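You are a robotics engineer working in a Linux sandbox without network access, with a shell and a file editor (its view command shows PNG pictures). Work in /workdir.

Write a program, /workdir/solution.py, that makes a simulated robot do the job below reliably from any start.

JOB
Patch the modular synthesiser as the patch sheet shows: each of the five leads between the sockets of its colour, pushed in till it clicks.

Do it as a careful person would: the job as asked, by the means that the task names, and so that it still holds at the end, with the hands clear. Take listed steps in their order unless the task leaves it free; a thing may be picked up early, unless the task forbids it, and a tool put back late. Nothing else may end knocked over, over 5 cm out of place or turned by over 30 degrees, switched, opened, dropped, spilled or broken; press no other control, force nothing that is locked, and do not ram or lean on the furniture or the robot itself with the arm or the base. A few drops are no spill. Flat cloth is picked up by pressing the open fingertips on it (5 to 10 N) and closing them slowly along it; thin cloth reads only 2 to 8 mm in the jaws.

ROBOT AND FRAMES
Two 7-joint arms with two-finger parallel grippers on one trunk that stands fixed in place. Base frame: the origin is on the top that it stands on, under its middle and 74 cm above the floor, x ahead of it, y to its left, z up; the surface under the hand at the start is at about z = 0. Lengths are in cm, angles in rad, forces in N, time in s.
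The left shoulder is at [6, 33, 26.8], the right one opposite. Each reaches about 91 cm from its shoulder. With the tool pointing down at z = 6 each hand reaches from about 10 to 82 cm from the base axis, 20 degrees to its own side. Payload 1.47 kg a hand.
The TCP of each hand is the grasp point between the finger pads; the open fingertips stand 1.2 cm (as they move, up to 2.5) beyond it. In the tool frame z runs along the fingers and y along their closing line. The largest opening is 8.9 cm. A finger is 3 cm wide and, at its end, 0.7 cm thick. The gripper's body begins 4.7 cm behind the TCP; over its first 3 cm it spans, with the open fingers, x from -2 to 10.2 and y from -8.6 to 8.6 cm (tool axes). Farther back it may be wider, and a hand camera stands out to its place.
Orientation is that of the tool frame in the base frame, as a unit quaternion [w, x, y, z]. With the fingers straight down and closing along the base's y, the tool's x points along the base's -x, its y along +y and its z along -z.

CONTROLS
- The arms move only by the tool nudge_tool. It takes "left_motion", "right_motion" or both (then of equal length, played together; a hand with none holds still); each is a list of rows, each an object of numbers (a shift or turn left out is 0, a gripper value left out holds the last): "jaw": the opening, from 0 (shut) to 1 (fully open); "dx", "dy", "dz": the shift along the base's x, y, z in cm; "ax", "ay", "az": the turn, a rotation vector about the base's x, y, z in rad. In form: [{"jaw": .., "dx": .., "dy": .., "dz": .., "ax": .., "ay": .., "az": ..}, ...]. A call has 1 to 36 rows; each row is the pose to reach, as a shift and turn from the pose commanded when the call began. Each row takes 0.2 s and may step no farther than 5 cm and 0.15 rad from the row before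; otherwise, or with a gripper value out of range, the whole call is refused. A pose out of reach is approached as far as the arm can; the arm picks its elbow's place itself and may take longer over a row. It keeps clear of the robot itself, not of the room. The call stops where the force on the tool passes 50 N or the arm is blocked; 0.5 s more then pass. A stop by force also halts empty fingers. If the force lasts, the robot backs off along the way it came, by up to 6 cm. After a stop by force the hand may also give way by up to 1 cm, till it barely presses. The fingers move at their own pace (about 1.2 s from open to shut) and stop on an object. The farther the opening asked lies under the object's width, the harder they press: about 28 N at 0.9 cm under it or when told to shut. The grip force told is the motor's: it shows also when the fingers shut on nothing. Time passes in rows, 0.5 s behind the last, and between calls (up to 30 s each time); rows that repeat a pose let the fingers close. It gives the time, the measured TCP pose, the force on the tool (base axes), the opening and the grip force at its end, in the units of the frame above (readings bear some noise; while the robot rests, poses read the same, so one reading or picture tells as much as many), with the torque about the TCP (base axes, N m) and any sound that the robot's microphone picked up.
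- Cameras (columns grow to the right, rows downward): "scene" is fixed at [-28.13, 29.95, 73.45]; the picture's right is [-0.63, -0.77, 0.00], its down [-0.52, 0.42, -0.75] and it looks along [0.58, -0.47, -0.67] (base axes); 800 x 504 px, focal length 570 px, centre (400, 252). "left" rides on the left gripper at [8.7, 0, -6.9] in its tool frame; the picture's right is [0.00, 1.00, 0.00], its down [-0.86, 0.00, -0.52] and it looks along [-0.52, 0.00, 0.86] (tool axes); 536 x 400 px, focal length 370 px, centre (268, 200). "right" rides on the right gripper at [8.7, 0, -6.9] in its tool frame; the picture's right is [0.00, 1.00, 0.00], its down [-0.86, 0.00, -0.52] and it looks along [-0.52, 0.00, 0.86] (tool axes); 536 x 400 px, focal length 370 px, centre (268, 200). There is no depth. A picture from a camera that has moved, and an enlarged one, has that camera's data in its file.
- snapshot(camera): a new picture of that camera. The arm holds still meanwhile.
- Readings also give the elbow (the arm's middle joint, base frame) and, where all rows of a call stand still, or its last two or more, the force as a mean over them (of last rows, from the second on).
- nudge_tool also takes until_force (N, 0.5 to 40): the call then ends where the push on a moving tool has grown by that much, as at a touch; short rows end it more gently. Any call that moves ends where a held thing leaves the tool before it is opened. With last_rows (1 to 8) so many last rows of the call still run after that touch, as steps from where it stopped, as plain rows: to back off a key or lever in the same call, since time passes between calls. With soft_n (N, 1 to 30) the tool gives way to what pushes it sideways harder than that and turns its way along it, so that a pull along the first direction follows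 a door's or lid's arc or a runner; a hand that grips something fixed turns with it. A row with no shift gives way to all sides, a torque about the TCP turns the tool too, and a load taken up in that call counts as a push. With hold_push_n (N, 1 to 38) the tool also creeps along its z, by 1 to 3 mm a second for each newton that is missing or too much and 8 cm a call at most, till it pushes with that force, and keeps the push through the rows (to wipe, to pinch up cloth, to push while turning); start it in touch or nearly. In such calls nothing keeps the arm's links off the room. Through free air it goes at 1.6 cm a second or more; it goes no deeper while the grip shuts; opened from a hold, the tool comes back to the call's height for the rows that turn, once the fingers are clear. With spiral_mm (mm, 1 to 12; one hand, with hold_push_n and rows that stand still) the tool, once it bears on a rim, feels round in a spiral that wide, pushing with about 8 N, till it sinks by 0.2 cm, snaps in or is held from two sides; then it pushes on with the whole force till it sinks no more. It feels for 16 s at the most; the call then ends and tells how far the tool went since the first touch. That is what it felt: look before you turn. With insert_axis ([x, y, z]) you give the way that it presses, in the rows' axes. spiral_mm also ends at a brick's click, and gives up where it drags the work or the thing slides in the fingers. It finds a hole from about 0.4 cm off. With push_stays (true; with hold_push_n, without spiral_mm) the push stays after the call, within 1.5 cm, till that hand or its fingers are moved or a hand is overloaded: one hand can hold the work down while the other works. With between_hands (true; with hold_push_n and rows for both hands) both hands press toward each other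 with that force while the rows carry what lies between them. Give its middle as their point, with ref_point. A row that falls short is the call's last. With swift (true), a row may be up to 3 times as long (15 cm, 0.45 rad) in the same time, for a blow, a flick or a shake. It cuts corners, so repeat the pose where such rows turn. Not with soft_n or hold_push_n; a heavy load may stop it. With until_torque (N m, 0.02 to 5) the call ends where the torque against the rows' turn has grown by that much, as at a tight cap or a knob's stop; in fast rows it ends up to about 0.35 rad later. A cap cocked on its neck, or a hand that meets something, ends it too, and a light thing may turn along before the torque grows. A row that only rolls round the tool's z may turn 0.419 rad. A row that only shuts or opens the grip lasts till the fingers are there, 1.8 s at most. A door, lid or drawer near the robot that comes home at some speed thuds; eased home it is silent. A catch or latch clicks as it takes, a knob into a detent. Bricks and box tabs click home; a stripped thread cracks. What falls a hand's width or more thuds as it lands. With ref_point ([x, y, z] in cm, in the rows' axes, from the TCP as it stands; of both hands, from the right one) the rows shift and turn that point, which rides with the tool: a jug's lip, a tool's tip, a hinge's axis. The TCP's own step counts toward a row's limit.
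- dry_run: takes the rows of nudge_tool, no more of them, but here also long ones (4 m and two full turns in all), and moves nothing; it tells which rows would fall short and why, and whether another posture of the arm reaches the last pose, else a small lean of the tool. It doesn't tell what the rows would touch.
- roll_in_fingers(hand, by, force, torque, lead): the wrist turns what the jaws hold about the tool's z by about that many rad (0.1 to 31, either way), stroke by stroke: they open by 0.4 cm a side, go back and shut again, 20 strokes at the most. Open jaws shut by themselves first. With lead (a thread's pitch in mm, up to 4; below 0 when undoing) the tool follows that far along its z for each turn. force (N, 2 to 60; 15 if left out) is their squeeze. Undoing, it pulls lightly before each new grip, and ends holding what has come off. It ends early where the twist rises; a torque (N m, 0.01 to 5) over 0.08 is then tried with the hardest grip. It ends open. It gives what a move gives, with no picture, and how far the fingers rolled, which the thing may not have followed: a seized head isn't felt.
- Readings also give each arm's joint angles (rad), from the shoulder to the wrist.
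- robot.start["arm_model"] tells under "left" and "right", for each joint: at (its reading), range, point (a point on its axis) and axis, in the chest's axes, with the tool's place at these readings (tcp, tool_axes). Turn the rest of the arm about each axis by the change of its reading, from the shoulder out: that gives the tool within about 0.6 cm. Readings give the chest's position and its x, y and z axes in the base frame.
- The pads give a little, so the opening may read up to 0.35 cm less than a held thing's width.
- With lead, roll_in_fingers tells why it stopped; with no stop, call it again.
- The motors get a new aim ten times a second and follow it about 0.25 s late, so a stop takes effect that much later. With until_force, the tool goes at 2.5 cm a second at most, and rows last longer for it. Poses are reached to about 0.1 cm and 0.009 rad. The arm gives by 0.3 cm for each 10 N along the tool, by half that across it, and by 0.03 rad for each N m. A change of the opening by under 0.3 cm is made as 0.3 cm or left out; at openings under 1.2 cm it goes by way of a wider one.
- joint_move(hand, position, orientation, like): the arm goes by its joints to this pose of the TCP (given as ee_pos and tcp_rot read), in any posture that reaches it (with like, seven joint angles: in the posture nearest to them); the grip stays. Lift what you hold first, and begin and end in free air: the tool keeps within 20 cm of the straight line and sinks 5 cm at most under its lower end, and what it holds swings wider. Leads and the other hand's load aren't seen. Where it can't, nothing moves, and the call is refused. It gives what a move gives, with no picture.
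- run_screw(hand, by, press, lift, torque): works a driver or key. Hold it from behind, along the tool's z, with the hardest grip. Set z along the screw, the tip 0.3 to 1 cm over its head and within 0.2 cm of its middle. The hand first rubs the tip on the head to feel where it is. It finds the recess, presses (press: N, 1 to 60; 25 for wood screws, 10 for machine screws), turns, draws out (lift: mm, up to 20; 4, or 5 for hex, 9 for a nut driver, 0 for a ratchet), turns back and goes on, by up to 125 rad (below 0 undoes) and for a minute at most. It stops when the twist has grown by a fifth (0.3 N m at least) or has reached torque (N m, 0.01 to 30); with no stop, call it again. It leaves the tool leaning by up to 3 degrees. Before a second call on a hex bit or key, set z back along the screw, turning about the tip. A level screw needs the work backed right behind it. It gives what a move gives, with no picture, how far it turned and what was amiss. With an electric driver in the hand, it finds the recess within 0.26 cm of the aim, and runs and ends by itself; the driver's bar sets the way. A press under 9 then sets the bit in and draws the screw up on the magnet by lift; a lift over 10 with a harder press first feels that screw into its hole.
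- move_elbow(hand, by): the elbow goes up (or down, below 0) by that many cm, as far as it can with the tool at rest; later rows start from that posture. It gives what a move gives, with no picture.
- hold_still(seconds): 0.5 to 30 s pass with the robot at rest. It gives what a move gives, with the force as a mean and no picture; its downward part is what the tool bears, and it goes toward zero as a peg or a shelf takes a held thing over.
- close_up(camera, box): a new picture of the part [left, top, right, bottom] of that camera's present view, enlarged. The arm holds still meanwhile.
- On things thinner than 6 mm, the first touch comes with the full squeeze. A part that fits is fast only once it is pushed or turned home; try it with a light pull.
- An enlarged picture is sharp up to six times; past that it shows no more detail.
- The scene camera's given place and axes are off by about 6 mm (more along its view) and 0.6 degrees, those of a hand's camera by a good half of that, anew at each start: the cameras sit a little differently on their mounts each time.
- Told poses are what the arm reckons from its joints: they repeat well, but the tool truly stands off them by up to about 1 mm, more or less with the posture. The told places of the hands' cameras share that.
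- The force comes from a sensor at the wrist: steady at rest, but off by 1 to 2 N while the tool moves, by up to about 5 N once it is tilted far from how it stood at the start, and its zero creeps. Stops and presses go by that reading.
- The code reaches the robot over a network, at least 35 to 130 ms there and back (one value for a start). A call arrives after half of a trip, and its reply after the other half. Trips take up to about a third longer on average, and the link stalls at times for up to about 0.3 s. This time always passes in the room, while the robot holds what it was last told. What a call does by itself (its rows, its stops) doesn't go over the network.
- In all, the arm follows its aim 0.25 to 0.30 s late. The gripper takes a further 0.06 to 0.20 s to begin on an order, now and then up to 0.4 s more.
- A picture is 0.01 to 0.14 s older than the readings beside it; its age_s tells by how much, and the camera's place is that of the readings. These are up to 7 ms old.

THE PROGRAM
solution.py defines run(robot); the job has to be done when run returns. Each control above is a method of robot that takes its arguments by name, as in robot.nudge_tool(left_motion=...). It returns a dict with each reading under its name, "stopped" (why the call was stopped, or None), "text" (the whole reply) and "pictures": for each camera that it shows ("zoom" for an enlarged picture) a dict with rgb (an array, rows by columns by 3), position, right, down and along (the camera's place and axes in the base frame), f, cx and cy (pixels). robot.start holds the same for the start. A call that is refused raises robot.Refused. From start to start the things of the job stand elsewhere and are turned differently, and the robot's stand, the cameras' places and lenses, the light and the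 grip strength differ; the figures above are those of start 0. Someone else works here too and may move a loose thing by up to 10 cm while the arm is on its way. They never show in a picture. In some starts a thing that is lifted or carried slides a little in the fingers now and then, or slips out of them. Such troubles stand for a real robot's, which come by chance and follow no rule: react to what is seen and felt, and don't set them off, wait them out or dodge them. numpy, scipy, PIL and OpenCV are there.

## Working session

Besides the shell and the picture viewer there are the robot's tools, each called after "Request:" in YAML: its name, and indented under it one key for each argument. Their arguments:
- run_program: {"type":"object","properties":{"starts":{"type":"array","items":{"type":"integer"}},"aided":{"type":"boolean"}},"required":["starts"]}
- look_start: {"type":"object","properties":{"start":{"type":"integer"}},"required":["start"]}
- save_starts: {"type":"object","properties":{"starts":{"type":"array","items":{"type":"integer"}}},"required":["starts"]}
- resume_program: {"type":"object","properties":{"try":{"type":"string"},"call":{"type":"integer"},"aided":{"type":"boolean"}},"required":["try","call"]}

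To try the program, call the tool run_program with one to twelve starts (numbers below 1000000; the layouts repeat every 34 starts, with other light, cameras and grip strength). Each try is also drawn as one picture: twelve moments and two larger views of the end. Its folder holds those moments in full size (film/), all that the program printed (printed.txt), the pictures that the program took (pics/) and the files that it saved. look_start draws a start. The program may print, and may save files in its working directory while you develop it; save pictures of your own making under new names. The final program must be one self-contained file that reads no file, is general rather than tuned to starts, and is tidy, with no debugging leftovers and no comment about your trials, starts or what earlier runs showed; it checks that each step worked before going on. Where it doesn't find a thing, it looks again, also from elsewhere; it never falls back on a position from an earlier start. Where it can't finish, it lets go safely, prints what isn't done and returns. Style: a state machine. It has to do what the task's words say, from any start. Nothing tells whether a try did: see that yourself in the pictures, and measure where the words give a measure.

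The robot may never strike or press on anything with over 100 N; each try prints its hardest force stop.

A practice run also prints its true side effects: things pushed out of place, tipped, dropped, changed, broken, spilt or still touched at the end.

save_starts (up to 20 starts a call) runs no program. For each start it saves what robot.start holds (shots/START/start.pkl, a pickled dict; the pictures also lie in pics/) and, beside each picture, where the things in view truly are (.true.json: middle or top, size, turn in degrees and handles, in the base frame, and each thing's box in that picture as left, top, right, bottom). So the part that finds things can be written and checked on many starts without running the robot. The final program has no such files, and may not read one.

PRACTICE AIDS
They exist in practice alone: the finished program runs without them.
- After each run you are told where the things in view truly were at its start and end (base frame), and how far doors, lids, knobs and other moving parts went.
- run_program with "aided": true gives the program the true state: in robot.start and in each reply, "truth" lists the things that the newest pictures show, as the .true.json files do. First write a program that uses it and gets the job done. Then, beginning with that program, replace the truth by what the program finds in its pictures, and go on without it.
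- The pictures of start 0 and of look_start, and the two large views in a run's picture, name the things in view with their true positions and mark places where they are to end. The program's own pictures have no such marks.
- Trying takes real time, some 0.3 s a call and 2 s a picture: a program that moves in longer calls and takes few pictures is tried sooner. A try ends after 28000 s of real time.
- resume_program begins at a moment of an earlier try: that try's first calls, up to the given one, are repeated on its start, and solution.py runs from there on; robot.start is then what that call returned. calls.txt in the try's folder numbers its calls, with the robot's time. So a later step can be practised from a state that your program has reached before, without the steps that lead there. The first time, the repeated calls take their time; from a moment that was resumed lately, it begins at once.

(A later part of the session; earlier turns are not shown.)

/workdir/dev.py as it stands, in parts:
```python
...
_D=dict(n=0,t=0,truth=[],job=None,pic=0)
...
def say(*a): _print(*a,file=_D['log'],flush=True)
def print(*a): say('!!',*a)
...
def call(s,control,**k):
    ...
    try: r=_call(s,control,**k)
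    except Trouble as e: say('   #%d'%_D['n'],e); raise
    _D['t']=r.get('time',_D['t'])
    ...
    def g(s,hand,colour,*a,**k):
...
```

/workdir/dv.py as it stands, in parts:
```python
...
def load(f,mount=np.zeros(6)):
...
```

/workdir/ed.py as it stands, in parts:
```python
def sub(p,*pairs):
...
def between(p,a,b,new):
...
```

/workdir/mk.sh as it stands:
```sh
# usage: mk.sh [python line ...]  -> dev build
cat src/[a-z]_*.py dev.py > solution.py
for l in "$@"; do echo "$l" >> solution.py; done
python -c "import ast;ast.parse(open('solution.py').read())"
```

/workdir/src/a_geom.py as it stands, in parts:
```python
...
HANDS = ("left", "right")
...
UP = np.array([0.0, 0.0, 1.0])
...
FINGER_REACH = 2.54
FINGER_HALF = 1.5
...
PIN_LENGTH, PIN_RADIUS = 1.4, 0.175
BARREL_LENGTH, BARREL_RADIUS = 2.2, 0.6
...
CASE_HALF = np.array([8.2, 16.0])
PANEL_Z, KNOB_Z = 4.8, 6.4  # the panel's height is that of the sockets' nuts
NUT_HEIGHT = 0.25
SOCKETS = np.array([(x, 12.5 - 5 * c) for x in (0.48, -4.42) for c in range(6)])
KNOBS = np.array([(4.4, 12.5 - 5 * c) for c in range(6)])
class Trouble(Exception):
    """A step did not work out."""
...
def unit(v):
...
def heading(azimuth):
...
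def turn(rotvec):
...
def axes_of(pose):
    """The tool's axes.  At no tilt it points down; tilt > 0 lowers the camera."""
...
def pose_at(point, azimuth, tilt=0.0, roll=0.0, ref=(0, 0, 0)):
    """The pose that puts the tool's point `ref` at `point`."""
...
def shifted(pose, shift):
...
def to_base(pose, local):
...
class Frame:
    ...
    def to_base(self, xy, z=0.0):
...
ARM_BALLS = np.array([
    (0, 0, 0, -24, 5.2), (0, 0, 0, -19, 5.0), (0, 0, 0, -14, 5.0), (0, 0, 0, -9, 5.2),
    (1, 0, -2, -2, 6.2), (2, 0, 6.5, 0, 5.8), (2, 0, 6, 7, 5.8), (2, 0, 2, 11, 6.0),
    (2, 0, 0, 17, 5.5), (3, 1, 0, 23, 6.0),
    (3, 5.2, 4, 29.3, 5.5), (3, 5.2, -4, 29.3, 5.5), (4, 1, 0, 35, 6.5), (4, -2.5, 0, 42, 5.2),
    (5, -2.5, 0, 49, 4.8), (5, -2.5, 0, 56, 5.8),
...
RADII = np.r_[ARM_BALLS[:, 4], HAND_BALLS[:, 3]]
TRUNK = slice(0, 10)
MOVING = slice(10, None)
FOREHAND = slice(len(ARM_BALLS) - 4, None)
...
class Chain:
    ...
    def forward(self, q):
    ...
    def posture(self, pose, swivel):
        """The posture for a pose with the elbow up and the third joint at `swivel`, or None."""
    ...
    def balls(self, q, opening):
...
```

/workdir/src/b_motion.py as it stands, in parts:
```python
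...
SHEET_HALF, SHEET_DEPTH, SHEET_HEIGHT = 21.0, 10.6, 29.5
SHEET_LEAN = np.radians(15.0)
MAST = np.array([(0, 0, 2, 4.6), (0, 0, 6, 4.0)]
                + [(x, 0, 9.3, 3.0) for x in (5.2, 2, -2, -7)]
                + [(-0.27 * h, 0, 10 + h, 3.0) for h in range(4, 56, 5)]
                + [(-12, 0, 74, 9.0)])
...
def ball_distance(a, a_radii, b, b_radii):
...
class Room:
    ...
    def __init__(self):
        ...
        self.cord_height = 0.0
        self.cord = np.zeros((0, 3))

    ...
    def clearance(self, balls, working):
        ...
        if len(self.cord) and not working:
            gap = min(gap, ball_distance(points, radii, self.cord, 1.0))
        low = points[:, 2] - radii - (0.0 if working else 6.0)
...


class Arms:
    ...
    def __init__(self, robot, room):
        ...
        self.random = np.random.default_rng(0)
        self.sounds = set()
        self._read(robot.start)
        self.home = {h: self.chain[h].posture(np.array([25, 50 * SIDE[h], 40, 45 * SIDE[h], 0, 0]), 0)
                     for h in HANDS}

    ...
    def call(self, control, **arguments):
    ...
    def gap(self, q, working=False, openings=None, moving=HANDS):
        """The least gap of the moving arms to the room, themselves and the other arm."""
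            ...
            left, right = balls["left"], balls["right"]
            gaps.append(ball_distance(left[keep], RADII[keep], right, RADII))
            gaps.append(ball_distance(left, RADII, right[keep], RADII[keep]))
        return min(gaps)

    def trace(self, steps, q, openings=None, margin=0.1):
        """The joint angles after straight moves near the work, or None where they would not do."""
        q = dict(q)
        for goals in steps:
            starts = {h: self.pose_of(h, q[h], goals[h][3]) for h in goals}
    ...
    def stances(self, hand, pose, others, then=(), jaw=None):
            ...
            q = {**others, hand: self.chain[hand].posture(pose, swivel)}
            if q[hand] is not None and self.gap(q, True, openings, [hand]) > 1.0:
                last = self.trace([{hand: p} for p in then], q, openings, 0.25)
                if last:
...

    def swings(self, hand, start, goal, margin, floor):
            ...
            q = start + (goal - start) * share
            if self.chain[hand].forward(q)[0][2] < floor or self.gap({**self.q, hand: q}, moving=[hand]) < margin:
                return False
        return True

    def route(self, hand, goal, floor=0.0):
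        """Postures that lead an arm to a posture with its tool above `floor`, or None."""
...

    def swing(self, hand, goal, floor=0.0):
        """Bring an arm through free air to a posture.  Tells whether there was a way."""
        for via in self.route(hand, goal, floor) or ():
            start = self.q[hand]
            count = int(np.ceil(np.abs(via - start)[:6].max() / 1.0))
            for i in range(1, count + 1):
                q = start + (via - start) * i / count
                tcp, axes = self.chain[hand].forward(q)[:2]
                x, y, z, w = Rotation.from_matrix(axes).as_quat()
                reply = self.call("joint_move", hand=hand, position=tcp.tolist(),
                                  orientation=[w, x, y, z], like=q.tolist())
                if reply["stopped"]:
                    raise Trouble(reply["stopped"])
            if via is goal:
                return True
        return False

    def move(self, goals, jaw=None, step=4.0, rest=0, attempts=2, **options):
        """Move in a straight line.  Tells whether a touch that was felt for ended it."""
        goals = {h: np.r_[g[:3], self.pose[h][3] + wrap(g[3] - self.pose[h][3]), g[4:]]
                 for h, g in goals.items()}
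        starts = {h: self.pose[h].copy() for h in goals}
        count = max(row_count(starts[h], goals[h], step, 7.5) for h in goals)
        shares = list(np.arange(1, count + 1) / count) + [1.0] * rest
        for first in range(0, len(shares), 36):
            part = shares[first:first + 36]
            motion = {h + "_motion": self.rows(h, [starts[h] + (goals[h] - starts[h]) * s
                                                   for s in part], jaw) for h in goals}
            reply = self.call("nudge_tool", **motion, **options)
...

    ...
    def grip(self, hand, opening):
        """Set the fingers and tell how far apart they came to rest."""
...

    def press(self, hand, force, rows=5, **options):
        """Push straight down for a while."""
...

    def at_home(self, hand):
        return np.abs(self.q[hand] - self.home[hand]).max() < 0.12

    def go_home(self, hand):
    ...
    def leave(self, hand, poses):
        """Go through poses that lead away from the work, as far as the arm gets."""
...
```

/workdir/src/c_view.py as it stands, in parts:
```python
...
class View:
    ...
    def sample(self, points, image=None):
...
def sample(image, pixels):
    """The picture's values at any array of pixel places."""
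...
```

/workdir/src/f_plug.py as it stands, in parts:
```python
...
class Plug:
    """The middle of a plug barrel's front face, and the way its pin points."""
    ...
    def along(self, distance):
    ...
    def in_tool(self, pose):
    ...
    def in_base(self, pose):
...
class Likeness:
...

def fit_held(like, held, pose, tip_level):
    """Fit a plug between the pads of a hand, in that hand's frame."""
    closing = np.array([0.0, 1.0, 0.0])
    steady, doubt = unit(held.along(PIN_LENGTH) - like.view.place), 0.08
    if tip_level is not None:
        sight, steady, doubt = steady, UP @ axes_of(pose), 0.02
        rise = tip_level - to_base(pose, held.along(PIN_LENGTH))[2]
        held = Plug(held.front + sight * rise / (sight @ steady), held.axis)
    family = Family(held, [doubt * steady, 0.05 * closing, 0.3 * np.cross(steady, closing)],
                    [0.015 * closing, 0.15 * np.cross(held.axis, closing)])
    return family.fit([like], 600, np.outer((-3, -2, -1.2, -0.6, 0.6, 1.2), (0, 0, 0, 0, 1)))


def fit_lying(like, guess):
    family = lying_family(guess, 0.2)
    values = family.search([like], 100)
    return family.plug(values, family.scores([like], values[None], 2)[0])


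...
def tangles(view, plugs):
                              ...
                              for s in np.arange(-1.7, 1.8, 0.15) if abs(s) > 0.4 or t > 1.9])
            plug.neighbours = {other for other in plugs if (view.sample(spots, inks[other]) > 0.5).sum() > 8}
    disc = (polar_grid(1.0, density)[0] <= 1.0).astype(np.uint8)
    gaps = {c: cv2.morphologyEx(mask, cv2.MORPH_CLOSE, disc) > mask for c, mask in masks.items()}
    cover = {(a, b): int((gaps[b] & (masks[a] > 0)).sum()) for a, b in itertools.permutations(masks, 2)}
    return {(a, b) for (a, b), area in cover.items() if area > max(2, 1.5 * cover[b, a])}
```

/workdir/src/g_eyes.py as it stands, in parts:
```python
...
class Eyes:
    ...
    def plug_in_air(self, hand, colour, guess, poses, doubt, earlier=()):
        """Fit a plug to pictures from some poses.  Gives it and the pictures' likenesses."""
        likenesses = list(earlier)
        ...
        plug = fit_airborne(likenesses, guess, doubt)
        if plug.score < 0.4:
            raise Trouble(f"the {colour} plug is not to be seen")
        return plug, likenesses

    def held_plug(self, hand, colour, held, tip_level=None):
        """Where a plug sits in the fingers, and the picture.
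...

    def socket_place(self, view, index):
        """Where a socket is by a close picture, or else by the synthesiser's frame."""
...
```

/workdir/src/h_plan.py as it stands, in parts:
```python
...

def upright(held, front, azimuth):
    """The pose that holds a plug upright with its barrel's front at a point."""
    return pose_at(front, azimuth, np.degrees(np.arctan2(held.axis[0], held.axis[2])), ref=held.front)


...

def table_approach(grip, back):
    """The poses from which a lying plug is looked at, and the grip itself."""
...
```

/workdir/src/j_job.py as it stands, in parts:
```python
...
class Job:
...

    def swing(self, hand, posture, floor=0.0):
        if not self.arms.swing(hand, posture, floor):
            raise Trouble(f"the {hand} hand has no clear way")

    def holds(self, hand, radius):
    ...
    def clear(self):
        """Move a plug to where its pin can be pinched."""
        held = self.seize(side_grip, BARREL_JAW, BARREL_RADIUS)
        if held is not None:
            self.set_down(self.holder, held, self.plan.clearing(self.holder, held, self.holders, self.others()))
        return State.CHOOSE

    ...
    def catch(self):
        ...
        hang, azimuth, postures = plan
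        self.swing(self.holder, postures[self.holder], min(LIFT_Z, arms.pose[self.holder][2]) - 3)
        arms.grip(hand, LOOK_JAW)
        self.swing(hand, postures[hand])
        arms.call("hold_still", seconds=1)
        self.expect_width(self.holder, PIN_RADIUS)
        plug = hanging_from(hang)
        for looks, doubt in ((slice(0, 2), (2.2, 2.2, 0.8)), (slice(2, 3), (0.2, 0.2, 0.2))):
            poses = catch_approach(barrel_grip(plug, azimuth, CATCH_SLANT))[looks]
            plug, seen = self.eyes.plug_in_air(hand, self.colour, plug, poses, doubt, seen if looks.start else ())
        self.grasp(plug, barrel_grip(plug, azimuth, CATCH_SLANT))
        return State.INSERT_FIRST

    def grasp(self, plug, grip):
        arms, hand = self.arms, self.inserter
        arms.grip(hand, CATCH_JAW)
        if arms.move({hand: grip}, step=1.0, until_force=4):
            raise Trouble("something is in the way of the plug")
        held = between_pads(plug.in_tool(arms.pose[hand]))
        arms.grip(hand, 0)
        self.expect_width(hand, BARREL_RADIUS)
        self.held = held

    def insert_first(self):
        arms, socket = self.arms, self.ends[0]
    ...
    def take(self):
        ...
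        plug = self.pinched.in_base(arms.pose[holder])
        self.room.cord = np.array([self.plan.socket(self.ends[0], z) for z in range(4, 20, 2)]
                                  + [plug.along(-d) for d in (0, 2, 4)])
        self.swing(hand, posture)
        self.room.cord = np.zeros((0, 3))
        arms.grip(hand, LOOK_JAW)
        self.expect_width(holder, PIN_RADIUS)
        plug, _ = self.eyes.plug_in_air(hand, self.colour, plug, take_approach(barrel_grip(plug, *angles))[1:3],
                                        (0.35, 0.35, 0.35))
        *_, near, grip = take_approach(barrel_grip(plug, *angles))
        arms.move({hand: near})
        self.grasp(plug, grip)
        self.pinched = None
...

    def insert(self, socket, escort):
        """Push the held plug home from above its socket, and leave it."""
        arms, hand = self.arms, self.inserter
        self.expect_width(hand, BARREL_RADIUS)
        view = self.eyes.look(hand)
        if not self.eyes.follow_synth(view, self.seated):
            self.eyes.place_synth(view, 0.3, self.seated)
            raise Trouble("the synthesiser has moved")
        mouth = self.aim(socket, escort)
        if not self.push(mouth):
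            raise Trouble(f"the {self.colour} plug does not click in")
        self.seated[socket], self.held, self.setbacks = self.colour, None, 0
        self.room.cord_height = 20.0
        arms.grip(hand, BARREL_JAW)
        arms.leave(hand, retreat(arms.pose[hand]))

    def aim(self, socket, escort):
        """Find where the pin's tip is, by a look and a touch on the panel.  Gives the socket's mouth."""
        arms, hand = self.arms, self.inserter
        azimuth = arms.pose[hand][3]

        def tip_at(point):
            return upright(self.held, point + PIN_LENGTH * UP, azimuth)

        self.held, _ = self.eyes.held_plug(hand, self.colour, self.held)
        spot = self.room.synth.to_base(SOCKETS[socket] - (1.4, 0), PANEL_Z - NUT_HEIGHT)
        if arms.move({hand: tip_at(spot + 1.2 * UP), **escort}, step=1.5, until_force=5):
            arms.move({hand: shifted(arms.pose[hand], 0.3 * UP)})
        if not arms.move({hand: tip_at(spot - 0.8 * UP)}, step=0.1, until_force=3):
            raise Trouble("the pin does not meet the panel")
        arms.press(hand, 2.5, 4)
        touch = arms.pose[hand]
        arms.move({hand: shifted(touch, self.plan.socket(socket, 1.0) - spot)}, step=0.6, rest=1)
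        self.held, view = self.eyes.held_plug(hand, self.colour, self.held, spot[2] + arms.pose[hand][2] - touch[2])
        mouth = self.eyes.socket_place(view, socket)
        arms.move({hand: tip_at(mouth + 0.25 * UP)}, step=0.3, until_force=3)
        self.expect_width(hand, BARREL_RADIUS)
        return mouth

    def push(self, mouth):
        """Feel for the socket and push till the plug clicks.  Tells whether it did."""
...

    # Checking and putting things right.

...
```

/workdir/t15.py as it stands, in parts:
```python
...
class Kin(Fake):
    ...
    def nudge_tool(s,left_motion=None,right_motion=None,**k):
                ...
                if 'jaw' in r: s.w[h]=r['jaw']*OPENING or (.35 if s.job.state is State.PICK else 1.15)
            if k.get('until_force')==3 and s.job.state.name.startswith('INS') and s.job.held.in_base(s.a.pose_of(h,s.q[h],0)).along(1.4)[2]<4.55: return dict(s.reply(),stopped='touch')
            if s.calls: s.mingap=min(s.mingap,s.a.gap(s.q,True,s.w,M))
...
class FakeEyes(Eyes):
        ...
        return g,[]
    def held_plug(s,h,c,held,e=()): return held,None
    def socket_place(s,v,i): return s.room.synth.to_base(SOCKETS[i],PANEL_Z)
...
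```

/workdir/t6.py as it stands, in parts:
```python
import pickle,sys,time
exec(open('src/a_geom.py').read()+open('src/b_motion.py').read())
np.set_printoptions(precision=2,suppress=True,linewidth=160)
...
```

```bash
cd /workdir && cat > t29.py <<'E'
from t15 import *
from t27 import job
j=job('runs/019_start0/job046.pk'); r=Kin(0); r.bind(j.arms); r.job=j; j.arms.robot=r
A=j.arms
oj=Kin.joint_move
def jm(s,hand,position,orientation,like):
    q0=s.q[hand]; q1=np.array(like); g=[]
    for t in np.linspace(0,1,9):
        q=q0+(q1-q0)*t; b=A.chain[hand].balls(q,8.9); g.append((A.gap({**s.q,hand:q},moving=[hand]),ball_distance(b[FOREHAND],RADII[FOREHAND],b[TRUNK],RADII[TRUNK]),ball_distance(b[MOVING],RADII[MOVING],MAST[:,:3],MAST[:,3])))
    P=np.array([A.chain[hand].forward(q0+(q1-q0)*t)[0] for t in np.linspace(0,1,9)]); d=unit(P[-1]-P[0]); off=np.linalg.norm(np.cross(P-P[0],d),axis=1).max()
    print(hand,np.array(position).round(0),q1.round(1),'gaps',np.min(g,0),np.argmin(g,0),'off %.0f sink %.0f'%(off,min(P[0,2],P[-1,2])-P[:,2].min())); return oj(s,hand,position,orientation,like)
Kin.joint_move=jm
j.eyes.look=lambda h,*a:print('look')
print(j.surveyed)
for v in j.eyes.table_views('right'): pass
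A.go_home('right')
j.eyes.follow_synth=lambda *a:True
try: j.eyes.calibrate('left')
except Exception as e: print(e)
for v in j.eyes.table_views('left'): pass
E
python t29.py; python - <<'E'
from dv import *
for n in (26,28,34,68,75):
    v=load(glob.glob('runs/019_start0/v%03d_*'%n)[0]); print(n,v.d['hand'],v.d['pose'][v.d['hand']])
E
```

```text
{'right'}
right [ 22. -45.  32.] [-0.1 -1.2  0.   2.7 -0.4  1.6  1.5] gaps [ 7.4   8.59 12.15] [8 8 2] off 1 sink 0
look
right [ 22. -64.  32.] [-0.9 -0.8  0.   2.5 -0.3  1.   0.7] gaps [7.38 8.58 9.69] [0 0 6] off 3 sink 0
look
right [ 21. -53.  32.] [-1.3 -1.   0.   2.6  0.4  1.4 -1.4] gaps [ 6.63 11.82  6.63] [8 8 8] off 3 sink 1
look
right [ 30. -48.  32.] [-0.5 -1.1  0.   2.7 -0.1  1.1  0.4] gaps [ 5.44 11.96  5.44] [4 0 4] off 1 sink 1
look
right [ 25. -50.  40.] [-0.7 -0.7  0.   2.1  0.   1.7  0.1] gaps [ 9.94 16.08  9.94] [3 0 3] off 0 sink 0
left [30. 27. 44.] [ 0.3 -0.7 -0.   2.1  0.   1.8 -0.1] gaps [ 7.29 20.43 13.54] [5 0 0] off 3 sink 0
left [13. 12. 47.] [ 1.3 -0.8 -0.   2.   0.   1.8 -0.3] gaps [ 9.52 21.84 15.58] [0 0 8] off 3 sink 0
left [19. -9. 36.] [ 1.3 -0.2 -0.   1.9  0.   1.3 -0.3] gaps [11.42 22.21 13.01] [8 0 4] off 2 sink 0
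left [ 23. -21.  15.] [ 1.3  0.3  0.   1.9  0.   0.9 -0.3] gaps [ 3.68 28.39 15.82] [6 0 0] off 2 sink 0
look
left [18. -8. 36.] [ 1.3 -0.2 -0.   1.9  0.   1.4 -0.3] gaps [ 3.6  28.39 15.27] [2 8 8] off 2 sink 0
left [12. 12. 47.] [ 1.3 -0.8  0.   2.   0.   1.8 -0.3] gaps [10.69 21.12 11.98] [0 8 4] off 2 sink 0
left [20. -4. 40.] [ 1.3 -0.5 -0.   2.1 -0.2  1.3  0.3] gaps [11.82 21.12 11.82] [6 0 6] off 1 sink 0
left [ 20. -18.  30.] [ 1.4 -0.1  0.   2.2 -0.5  0.7  0.9] gaps [ 1.23 26.47 11.87] [8 8 8] off 1 sink 0
look
left [ 23. -17.  18.] [1.2 0.2 0.  1.9 0.  1.  2.8] gaps [ 1.23 26.47 11.87] [0 0 0] off 1 sink 0
look
'NoneType' object has no attribute 'shows'
left [22.  4. 32.] [ 1.2 -0.2  0.   1.9 -0.2  1.8  2.8] gaps [ 6.11 22.2  16.11] [0 8 3] off 0 sink 0
look
left [22. 23. 32.] [ 0.9 -0.7  0.   2.4 -0.3  1.8  2.5] gaps [ 6.64  7.84 17.03] [8 8 0] off 2 sink 0
look
left [21. 13. 32.] [ 1.3 -1.   0.   2.6 -0.4  1.4  1.4] gaps [ 6.69  7.88 17.58] [0 0 8] off 1 sink 1
look
left [15. -0. 32.] [ 1.6 -0.5  0.   2.3 -0.4  1.4  1.7] gaps [ 8.42 11.75  8.42] [8 0 8] off 1 sink 0
look
left [30.  7. 32.] [ 1.1 -0.4  0.   2.2 -0.4  1.5  2. ] gaps [ 8.41 20.5   8.41] [0 0 0] off 1 sink 0
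look
26 right [ 21.98 -45.02  31.87 -90.26 -24.83  -0.06]
28 right [ 22.01 -63.93  31.83 -90.07 -24.91   0.07]
34 left [ 22.73 -21.41  15.11 269.75  -4.78  -0.09]
68 right [ 26.29  -7.04  44.53  -0.12 -22.01  -0.02]
75 left [ 22.73 -21.47  15.1  269.92  -4.86  -0.  ]
```

```bash
cd /workdir && python - <<'E'
from ed import *
sub('src/a_geom.py',('''PANEL_Z, KNOB_Z = 4.8, 6.4  # the panel's height is that of the sockets' nuts
NUT_HEIGHT = 0.25
''','''PANEL_Z, KNOB_Z = 4.8, 6.4
'''))
between('src/f_plug.py','def fit_held(','def fit_lying(','''def fit_held(like, held, pose, tip_level):
    """Fit a plug between the pads of a hand, in that hand's frame.  It may have slid and turned there."""
    closing, up = np.array([0.0, 1.0, 0.0]), UP @ axes_of(pose)
    fits = []
    for pivot in (0, 3, -3, 6, -6, 10, -10, 15, -15, 21, -21):
        axis = turn(np.radians(pivot) * closing) @ held.axis
        tip = held.along(-BARREL_LENGTH / 2) + (BARREL_LENGTH / 2 + PIN_LENGTH) * axis
        sight = tip - like.view.place
        tip += sight * (tip_level - to_base(pose, tip)[2]) / (sight @ up)
        family = Family(Plug(tip - PIN_LENGTH * axis, axis), [0.02 * up, 0.05 * closing, 0.4 * np.cross(up, closing)],
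                        [0.015 * closing, 0.012 * np.cross(axis, closing)])
        plug = family.fit([like], 200)
        fits.append((plug.score - 0.04 * np.log1p((pivot / 4) ** 2), plug))
    return max(fits, key=lambda fit: fit[0])[1]


''')
sub('src/f_plug.py',('''            plug.neighbours = {other for other in plugs if (view.sample(spots, inks[other]) > 0.5).sum() > 8}
''','''            plug.neighbours = {other for other in plugs if (view.sample(spots, inks[other]) > 0.5).sum() > 8
                               and (other != "white" or any(np.linalg.norm(white.front - plug.front) < 20
                                                            for white in plugs[other]))}
'''))
between('src/g_eyes.py','    def held_plug(','    def socket_place(','''    def held_plug(self, hand, colour, held, tip_level):
        """Where a plug sits in the fingers, and the picture.

        One camera tells its distance poorly; the height of its tip settles that.
        """
        pose = self.arms.pose[hand]
        view = self.look(hand, to_base(pose, held.along(-0.3)), 9.0)
        like = Likeness(view.in_tool(pose), colour, held.front, 0.0 if colour == "white" else 0.5)
        return fit_held(like, held, pose, tip_level), view

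''')
sub('src/b_motion.py',('''        self.sounds = set()
''','''        self.sounds = set()
        self.refused = {h: [] for h in HANDS}
'''),('''            gaps.append(ball_distance(left[keep], RADII[keep], right, RADII))
            gaps.append(ball_distance(left, RADII, right[keep], RADII[keep]))
        return min(gaps)
''','''            gaps.append(ball_distance(left[keep], RADII[keep], right, RADII))
            gaps.append(ball_distance(left, RADII, right[keep], RADII[keep]))
            gaps.append(ball_distance(left[ARM], RADII[ARM], right[ARM], RADII[ARM]) - 1.5)
        for hand in set(moving) & set(q):
            if not working and any(np.abs(q[hand] - posture).max() < 0.15 for posture in self.refused[hand]):
                return -np.inf
        return min(gaps)
'''),('''            if q[hand] is not None and self.gap(q, True, openings, [hand]) > 1.0:
''','''            if q[hand] is not None and self.gap(q, True, openings, [hand]) > 1.0 and not self.shuns(hand, q[hand]):
'''))
sub('src/b_motion.py',('''        for hand in set(moving) & set(q):
            if not working and any(np.abs(q[hand] - posture).max() < 0.15 for posture in self.refused[hand]):
                return -np.inf
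        return min(gaps)
''','''        return min(gaps)

    def shuns(self, hand, q):
        """Whether a posture lies near one to which the arm has refused to go."""
        return any(np.abs(q - posture).max() < 0.15 for posture in self.refused[hand])
'''),('''            if self.chain[hand].forward(q)[0][2] < floor or self.gap({**self.q, hand: q}, moving=[hand]) < margin:
''','''            if self.shuns(hand, q) or self.chain[hand].forward(q)[0][2] < floor \\
                    or self.gap({**self.q, hand: q}, moving=[hand]) < margin:
'''))
between('src/b_motion.py','    def swing(self, hand, goal, floor=0.0):','    def move(self','''    def swing(self, hand, goal, floor=0.0):
        """Bring an arm through free air to a posture.  Tells whether there was a way."""
        for _ in range(3):
            way = None if self.shuns(hand, goal) else self.route(hand, goal, floor)
            if way is None or all(self.swing_straight(hand, via) for via in way):
                return way is not None
        return False

    def swing_straight(self, hand, goal):
        """Turn the joints to a posture.  Tells whether the arm agreed to."""
        start = self.q[hand]
        count = int(np.ceil(np.abs(goal - start)[:6].max() / 1.0))
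        for i in range(1, count + 1):
            q = start + (goal - start) * i / count
            tcp, axes = self.chain[hand].forward(q)[:2]
            x, y, z, w = Rotation.from_matrix(axes).as_quat()
            try:
                reply = self.call("joint_move", hand=hand, position=tcp.tolist(),
                                  orientation=[w, x, y, z], like=q.tolist())
            except Trouble:
                self.refused[hand] += [p for p in (q, (q + self.q[hand]) / 2)
                                       if min(np.abs(p - safe).max() for safe in (self.q[hand], self.home[hand])) > 0.2]
                return False
            if reply["stopped"]:
                raise Trouble(reply["stopped"])
        return True

''')
sub('src/a_geom.py',('TRUNK = slice(0, 10)\n','ARM = slice(0, len(ARM_BALLS))\nTRUNK = slice(0, 10)\n'))
between('src/b_motion.py','    def press(','    def at_home','''    def press(self, hand, force, spiral):
        """Feel round for a hole, within that many mm, and push straight down into it."""
        self.call("nudge_tool", **{hand + "_motion": [{}] * 5}, hold_push_n=force, spiral_mm=spiral,
                  insert_axis=[0, 0, -1])

''')
between('src/j_job.py','    def insert(self, socket, escort):','    # Checking and putting','''    def insert(self, socket, escort):
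        """Push the held plug home from above its socket, and leave it."""
        arms, hand = self.arms, self.inserter
        self.expect_width(hand, BARREL_RADIUS)
        view = self.eyes.look(hand)
        if not self.eyes.follow_synth(view, self.seated):
            self.eyes.place_synth(view, 0.3, self.seated)
            raise Trouble("the synthesiser has moved")
        mouth = self.aim(socket, escort)
        if not self.push(mouth):
            raise Trouble(f"the {self.colour} plug does not click in")
        self.seated[socket], self.held, self.setbacks = self.colour, None, 0
        self.room.cord_height = 20.0
        arms.grip(hand, BARREL_JAW)
        arms.leave(hand, retreat(arms.pose[hand]))

    def aim(self, socket, escort):
        """Find where the pin's tip is, by a touch on the panel and a look.  Gives the socket's mouth."""
        arms, hand = self.arms, self.inserter
        azimuth = arms.pose[hand][3]

        def tip_at(point):
            return upright(self.held, point + PIN_LENGTH * UP, azimuth)

        spot = self.room.synth.to_base(SOCKETS[socket] - (1.4, 0), PANEL_Z)
        if arms.move({hand: tip_at(spot + 1.2 * UP), **escort}, step=1.5, until_force=5):
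            arms.move({hand: shifted(arms.pose[hand], 0.3 * UP)})
        if not arms.move({hand: tip_at(spot - 1.0 * UP)}, step=0.1, until_force=3):
            raise Trouble("the pin does not meet the panel")
        touch = arms.pose[hand]
        arms.move({hand: shifted(touch, self.plan.socket(socket, 0.8) - spot)}, step=0.6, rest=1)
        held, view = self.eyes.held_plug(hand, self.colour, self.held, PANEL_Z + arms.pose[hand][2] - touch[2])
        if held.score < 0.5 or not 0 < slant_of(held) < 38:
            self.held = None
            raise Trouble(f"the {self.colour} plug sits badly in the fingers")
        self.held = held
        mouth = self.eyes.socket_place(view, socket)
        arms.move({hand: tip_at(mouth + 0.25 * UP)}, step=0.3, until_force=3)
        self.expect_width(hand, BARREL_RADIUS)
        return mouth

    def push(self, mouth):
        """Feel for the socket gently and, once the pin is in, push till it clicks.  Tells whether it did."""
        arms, hand = self.arms, self.inserter
        arms.sounds.discard("snap")
        arms.press(hand, 10, 4)
        for attempt in range(3):
            plug = self.held.in_base(arms.pose[hand])
            if "snap" in arms.sounds or plug.along(PIN_LENGTH)[2] > PANEL_Z - 0.65:
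                break
            if attempt or lowest_corner(arms.pose[hand]) < plug.front[2] + 0.05:
                # The plug stands in the socket by itself, and can be taken anew.
                arms.grip(hand, 1.9)
                standing = Plug(np.r_[mouth[:2], max(plug.front[2], PANEL_Z + 0.55)], -UP)
                arms.move({hand: barrel_grip(standing, arms.pose[hand][3], TAKE_SLANT)}, step=0.5, until_force=5)
                self.held = between_pads(standing.in_tool(arms.pose[hand]))
                arms.grip(hand, 0)
            arms.press(hand, 27, 1)
        return "snap" in arms.sounds

''')
sub('src/h_plan.py',('''def upright(held, front, azimuth):
    """The pose that holds a plug upright with its barrel's front at a point."""
    return pose_at(front, azimuth, np.degrees(np.arctan2(held.axis[0], held.axis[2])), ref=held.front)
''','''def slant_of(held):
    return np.degrees(np.arctan2(held.axis[0], held.axis[2]))


def upright(held, front, azimuth):
    """The pose that holds a plug upright with its barrel's front at a point."""
    return pose_at(front, azimuth, slant_of(held), ref=held.front)


def lowest_corner(pose):
    """The height of the fingertips."""
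    return to_base(pose, [(x, 0, FINGER_REACH) for x in (-FINGER_HALF, FINGER_HALF)])[:, 2].min()
'''),('''def table_approach(''','''def hanging_cord(pose):
    """Points of the lead that hangs from a hand."""
    return np.array([pose[:3] - back * heading(pose[3]) - down * UP for back, down in
                     [(5, 2.5), (8, 4), (10.5, 7)] + [(HANG_BACK + 0.7, down) for down in range(10, 33, 3)]])


def table_approach('''))
between('src/j_job.py','        self.swing(self.holder, postures[self.holder]','    def grasp(','''        self.swing(self.holder, postures[self.holder], min(LIFT_Z, arms.pose[self.holder][2]) - 3)
        arms.grip(hand, LOOK_JAW)
        self.swing(hand, postures[hand], cord=hanging_cord(hang))
        for wait in (1, 4, 6):
            arms.call("hold_still", seconds=wait)
            self.expect_width(self.holder, PIN_RADIUS)
            plug = self.hanging_plug(hanging_from(hang), azimuth)
            if plug is not None:
                self.grasp(plug, barrel_grip(plug, azimuth, CATCH_SLANT))
                return State.INSERT_FIRST
        raise Trouble(f"the {self.colour} plug does not hang still in view")

    def hanging_plug(self, plug, azimuth):
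        """Look at the hanging plug from two sides and from close by.  Gives None if the pictures disagree."""
        seen = ()
        for looks, doubt in ((slice(0, 2), (2.2, 2.2, 0.8)), (slice(2, 3), (0.2, 0.2, 0.2))):
            poses = catch_approach(barrel_grip(plug, azimuth, CATCH_SLANT))[looks]
            plug, seen = self.eyes.plug_in_air(self.inserter, self.colour, plug, poses, doubt, seen)
            if plug is None:
                break
        return plug

''')
sub('src/g_eyes.py',('''        """Fit a plug to pictures from some poses.  Gives it and the pictures' likenesses."""''','''        """Fit a plug to pictures from some poses.  Gives it (None if it is not seen) and their likenesses."""'''),
('''        if plug.score < 0.4:
            raise Trouble(f"the {colour} plug is not to be seen")
        return plug, likenesses''','''        return plug if plug.score > (0.45 if colour == "white" else 0.6) else None, likenesses'''))
sub('src/j_job.py',('''    def swing(self, hand, posture, floor=0.0):
        if not self.arms.swing(hand, posture, floor):
            raise Trouble(f"the {hand} hand has no clear way")
''','''    def swing(self, hand, posture, floor=0.0, cord=NO_CORD):
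        """Bring an arm to a posture, with its tool above `floor` and clear of the points of a cord."""
        self.room.cord = cord
        try:
            if not self.arms.swing(hand, posture, floor):
                raise Trouble(f"the {hand} hand has no clear way")
        finally:
            self.room.cord = NO_CORD
'''),('''        self.room.cord = np.array([self.plan.socket(self.ends[0], z) for z in range(4, 20, 2)]
                                  + [plug.along(-d) for d in (0, 2, 4)])
        self.swing(hand, posture)
        self.room.cord = np.zeros((0, 3))
''','''        self.swing(hand, posture, cord=np.array([self.plan.socket(self.ends[0], z) for z in range(4, 20, 2)]
                                                + [plug.along(-d) for d in (0, 2, 4)]))
'''),('''                                        (0.35, 0.35, 0.35))
''','''                                        (0.35, 0.35, 0.35))
        if plug is None:
            raise Trouble(f"the {self.colour} plug is not to be seen")
'''),('''        self.room.cord = np.zeros((0, 3))
        arms.call("hold_still", seconds=1)
        started''','''        arms.call("hold_still", seconds=1)
        started'''),('''        held = self.seize(side_grip, BARREL_JAW, BARREL_RADIUS)
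        if held is not None:
            self.set_down(self.holder, held, self.plan.clearing(self.holder, held, self.holders, self.others()))
''','''        others = [plug for plug in self.others() if plug is not self.target[0]]
        # The lead's other plug follows along its cord.
        others += [Plug(plug.along(10), plug.axis) for plug in self.lying[self.colour] if plug in others]
        held = self.seize(side_grip, BARREL_JAW, BARREL_RADIUS)
        if held is not None:
            self.set_down(self.holder, held, self.plan.clearing(self.holder, held, self.holders, others))
'''))
sub('src/b_motion.py',('self.cord = np.zeros((0, 3))','self.cord = NO_CORD'),('SHEET_LEAN = np.radians(15.0)\n','SHEET_LEAN = np.radians(15.0)\nNO_CORD = np.zeros((0, 3))\n'),
 ('ball_distance(points, radii, self.cord, 1.0)','ball_distance(points, radii, self.cord, 1.5)'))
sub('t15.py',('.along(1.4)[2]<4.55','.along(1.4)[2]<4.8'),('return held,None','held.score=1; return held,None'))
sub('dev.py',("except Trouble as e: say('   #%d'%_D['n'],e); raise","except Trouble as e: say('   #%d'%_D['n'],e,{a:np.round(b,2).tolist() for a,b in k.items() if a=='like'},{h:s.q[h].round(2).tolist() for h in HANDS}); raise"))
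E
cat > t30.py <<'E'
from t28 import *
for tag,v,j,z,z2 in touches('runs/019*'):
    c,t,pose=true_in_hand(v); col=v.d['colour']; lv=4.8+pose[2]-z
    like=Likeness(v.in_tool(pose),col,c,0.0 if col=='white' else .5); t0=time.time()
    q=fit_held(like,j.held,pose,lv); print(tag,col[0],'%.2f'%q.score,'prior %.0f est %.1f hand %.0f tilt %d'%(slant_of(j.held),slant_of(q),pose[4],t),(q.along(-.9)-c)[::2],'%.1fs'%(time.time()-t0))
E
timeout 280 python t30.py & timeout 280 python t15.py "[21,0,19,10]"; wait; cat all15.sh
```

```text
21  rR wL yL gR *bL0/-38 bR | 549s 305c gap 0.3 cpu 4
019s1#98 r 0.94 prior 24 est 24.2 hand 21 tilt 3 [-0.2   0.05] 0.4s
019s1#129 r 0.81 prior 15 est 14.9 hand 17 tilt 2 [ 0.05 -0.  ] 0.4s
019s1#155 r 0.81 prior 16 est 16.4 hand 17 tilt 1 [ 0.12 -0.07] 0.4s
019s1#181 r 0.83 prior 19 est 15.5 hand 17 tilt 1 [ 0.18 -0.1 ] 0.4s
019s1#207 r 0.81 prior 18 est 15.3 hand 17 tilt 2 [ 0.13 -0.01] 0.4s
019s1#233 r 0.82 prior 18 est 14.5 hand 17 tilt 2 [ 0.16 -0.04] 0.4s
019s10#130 r 0.91 prior 24 est 24.0 hand 16 tilt 9 [-0.09 -0.03] 0.4s
019s10#156 r 0.72 prior 34 est 30.6 hand 37 tilt 9 [-0.24  0.17] 0.4s
019s14#84 r 0.93 prior 24 est 24.1 hand 23 tilt 2 [0.03 0.03] 0.4s
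019s14#110 r 0.86 prior 19 est 22.2 hand 29 tilt 7 [ 0.05 -0.04] 0.4s
019s14#148 r 0.94 prior 24 est 24.1 hand 23 tilt 2 [ 0.11 -0.11] 0.4s
019s14#175 r 0.80 prior 15 est 15.2 hand 23 tilt 4 [-0.02  0.12] 0.4s
019s19#83 r 0.84 prior 24 est 24.4 hand 18 tilt 8 [ 0.06 -0.01] 0.4s
019s19#111 r 0.75 prior 15 est 18.0 hand 21 tilt 3 [0.01 0.02] 0.4s
019s19#148 r 0.66 prior 15 est 12.0 hand 15 tilt 1 [ 0.   -0.03] 0.4s
019s19#197 w 0.95 prior 24 est 24.0 hand 23 tilt 1 [ 0.   -0.03] 0.4s
019s19#223 w 0.96 prior 14 est 10.8 hand 25 tilt 6 [-0.28  0.37] 0.4s
019s21#84 r 0.86 prior 24 est 24.0 hand 24 tilt 1 [-0.11  0.01] 0.4s
019s21#99 r 0.74 prior 27 est 33.3 hand 43 tilt 3 [-0.14  0.2 ] 0.4s
019s21#114 r 0.57 prior 45 est 45.3 hand 57 tilt 17 [-0.32  0.38] 0.4s
019s21#160 r 0.93 prior 24 est 20.8 hand 19 tilt 3 [-0.07  0.05] 0.4s
019s21#186 r 0.79 prior 14 est 20.3 hand 25 tilt 5 [-0.2   0.21] 0.4s
 0  rR wL yR9/0 *gR0/-25 gR bL | 548s 304c gap 0.9 cpu 10
19  rR wL *yL0/-25 yL *gR0/-38 gR bL | 559s 311c gap 0.2 cpu 6
10  *rR180/25 rR wL yR *gR0/-25 gR bR | 572s 322c gap 0.5 cpu 6
export OMP_NUM_THREADS=1 OPENBLAS_NUM_THREADS=1; python t15.py "range(0,34,2)" > tmp/o0 & python t15.py "range(1,34,2)" > tmp/o1; wait; sort -n tmp/o0 tmp/o1
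```

```bash
cd /workdir
bash mk.sh "LIMIT=3000" "MAXTROUBLE=5"
```

```text
(no output)
```

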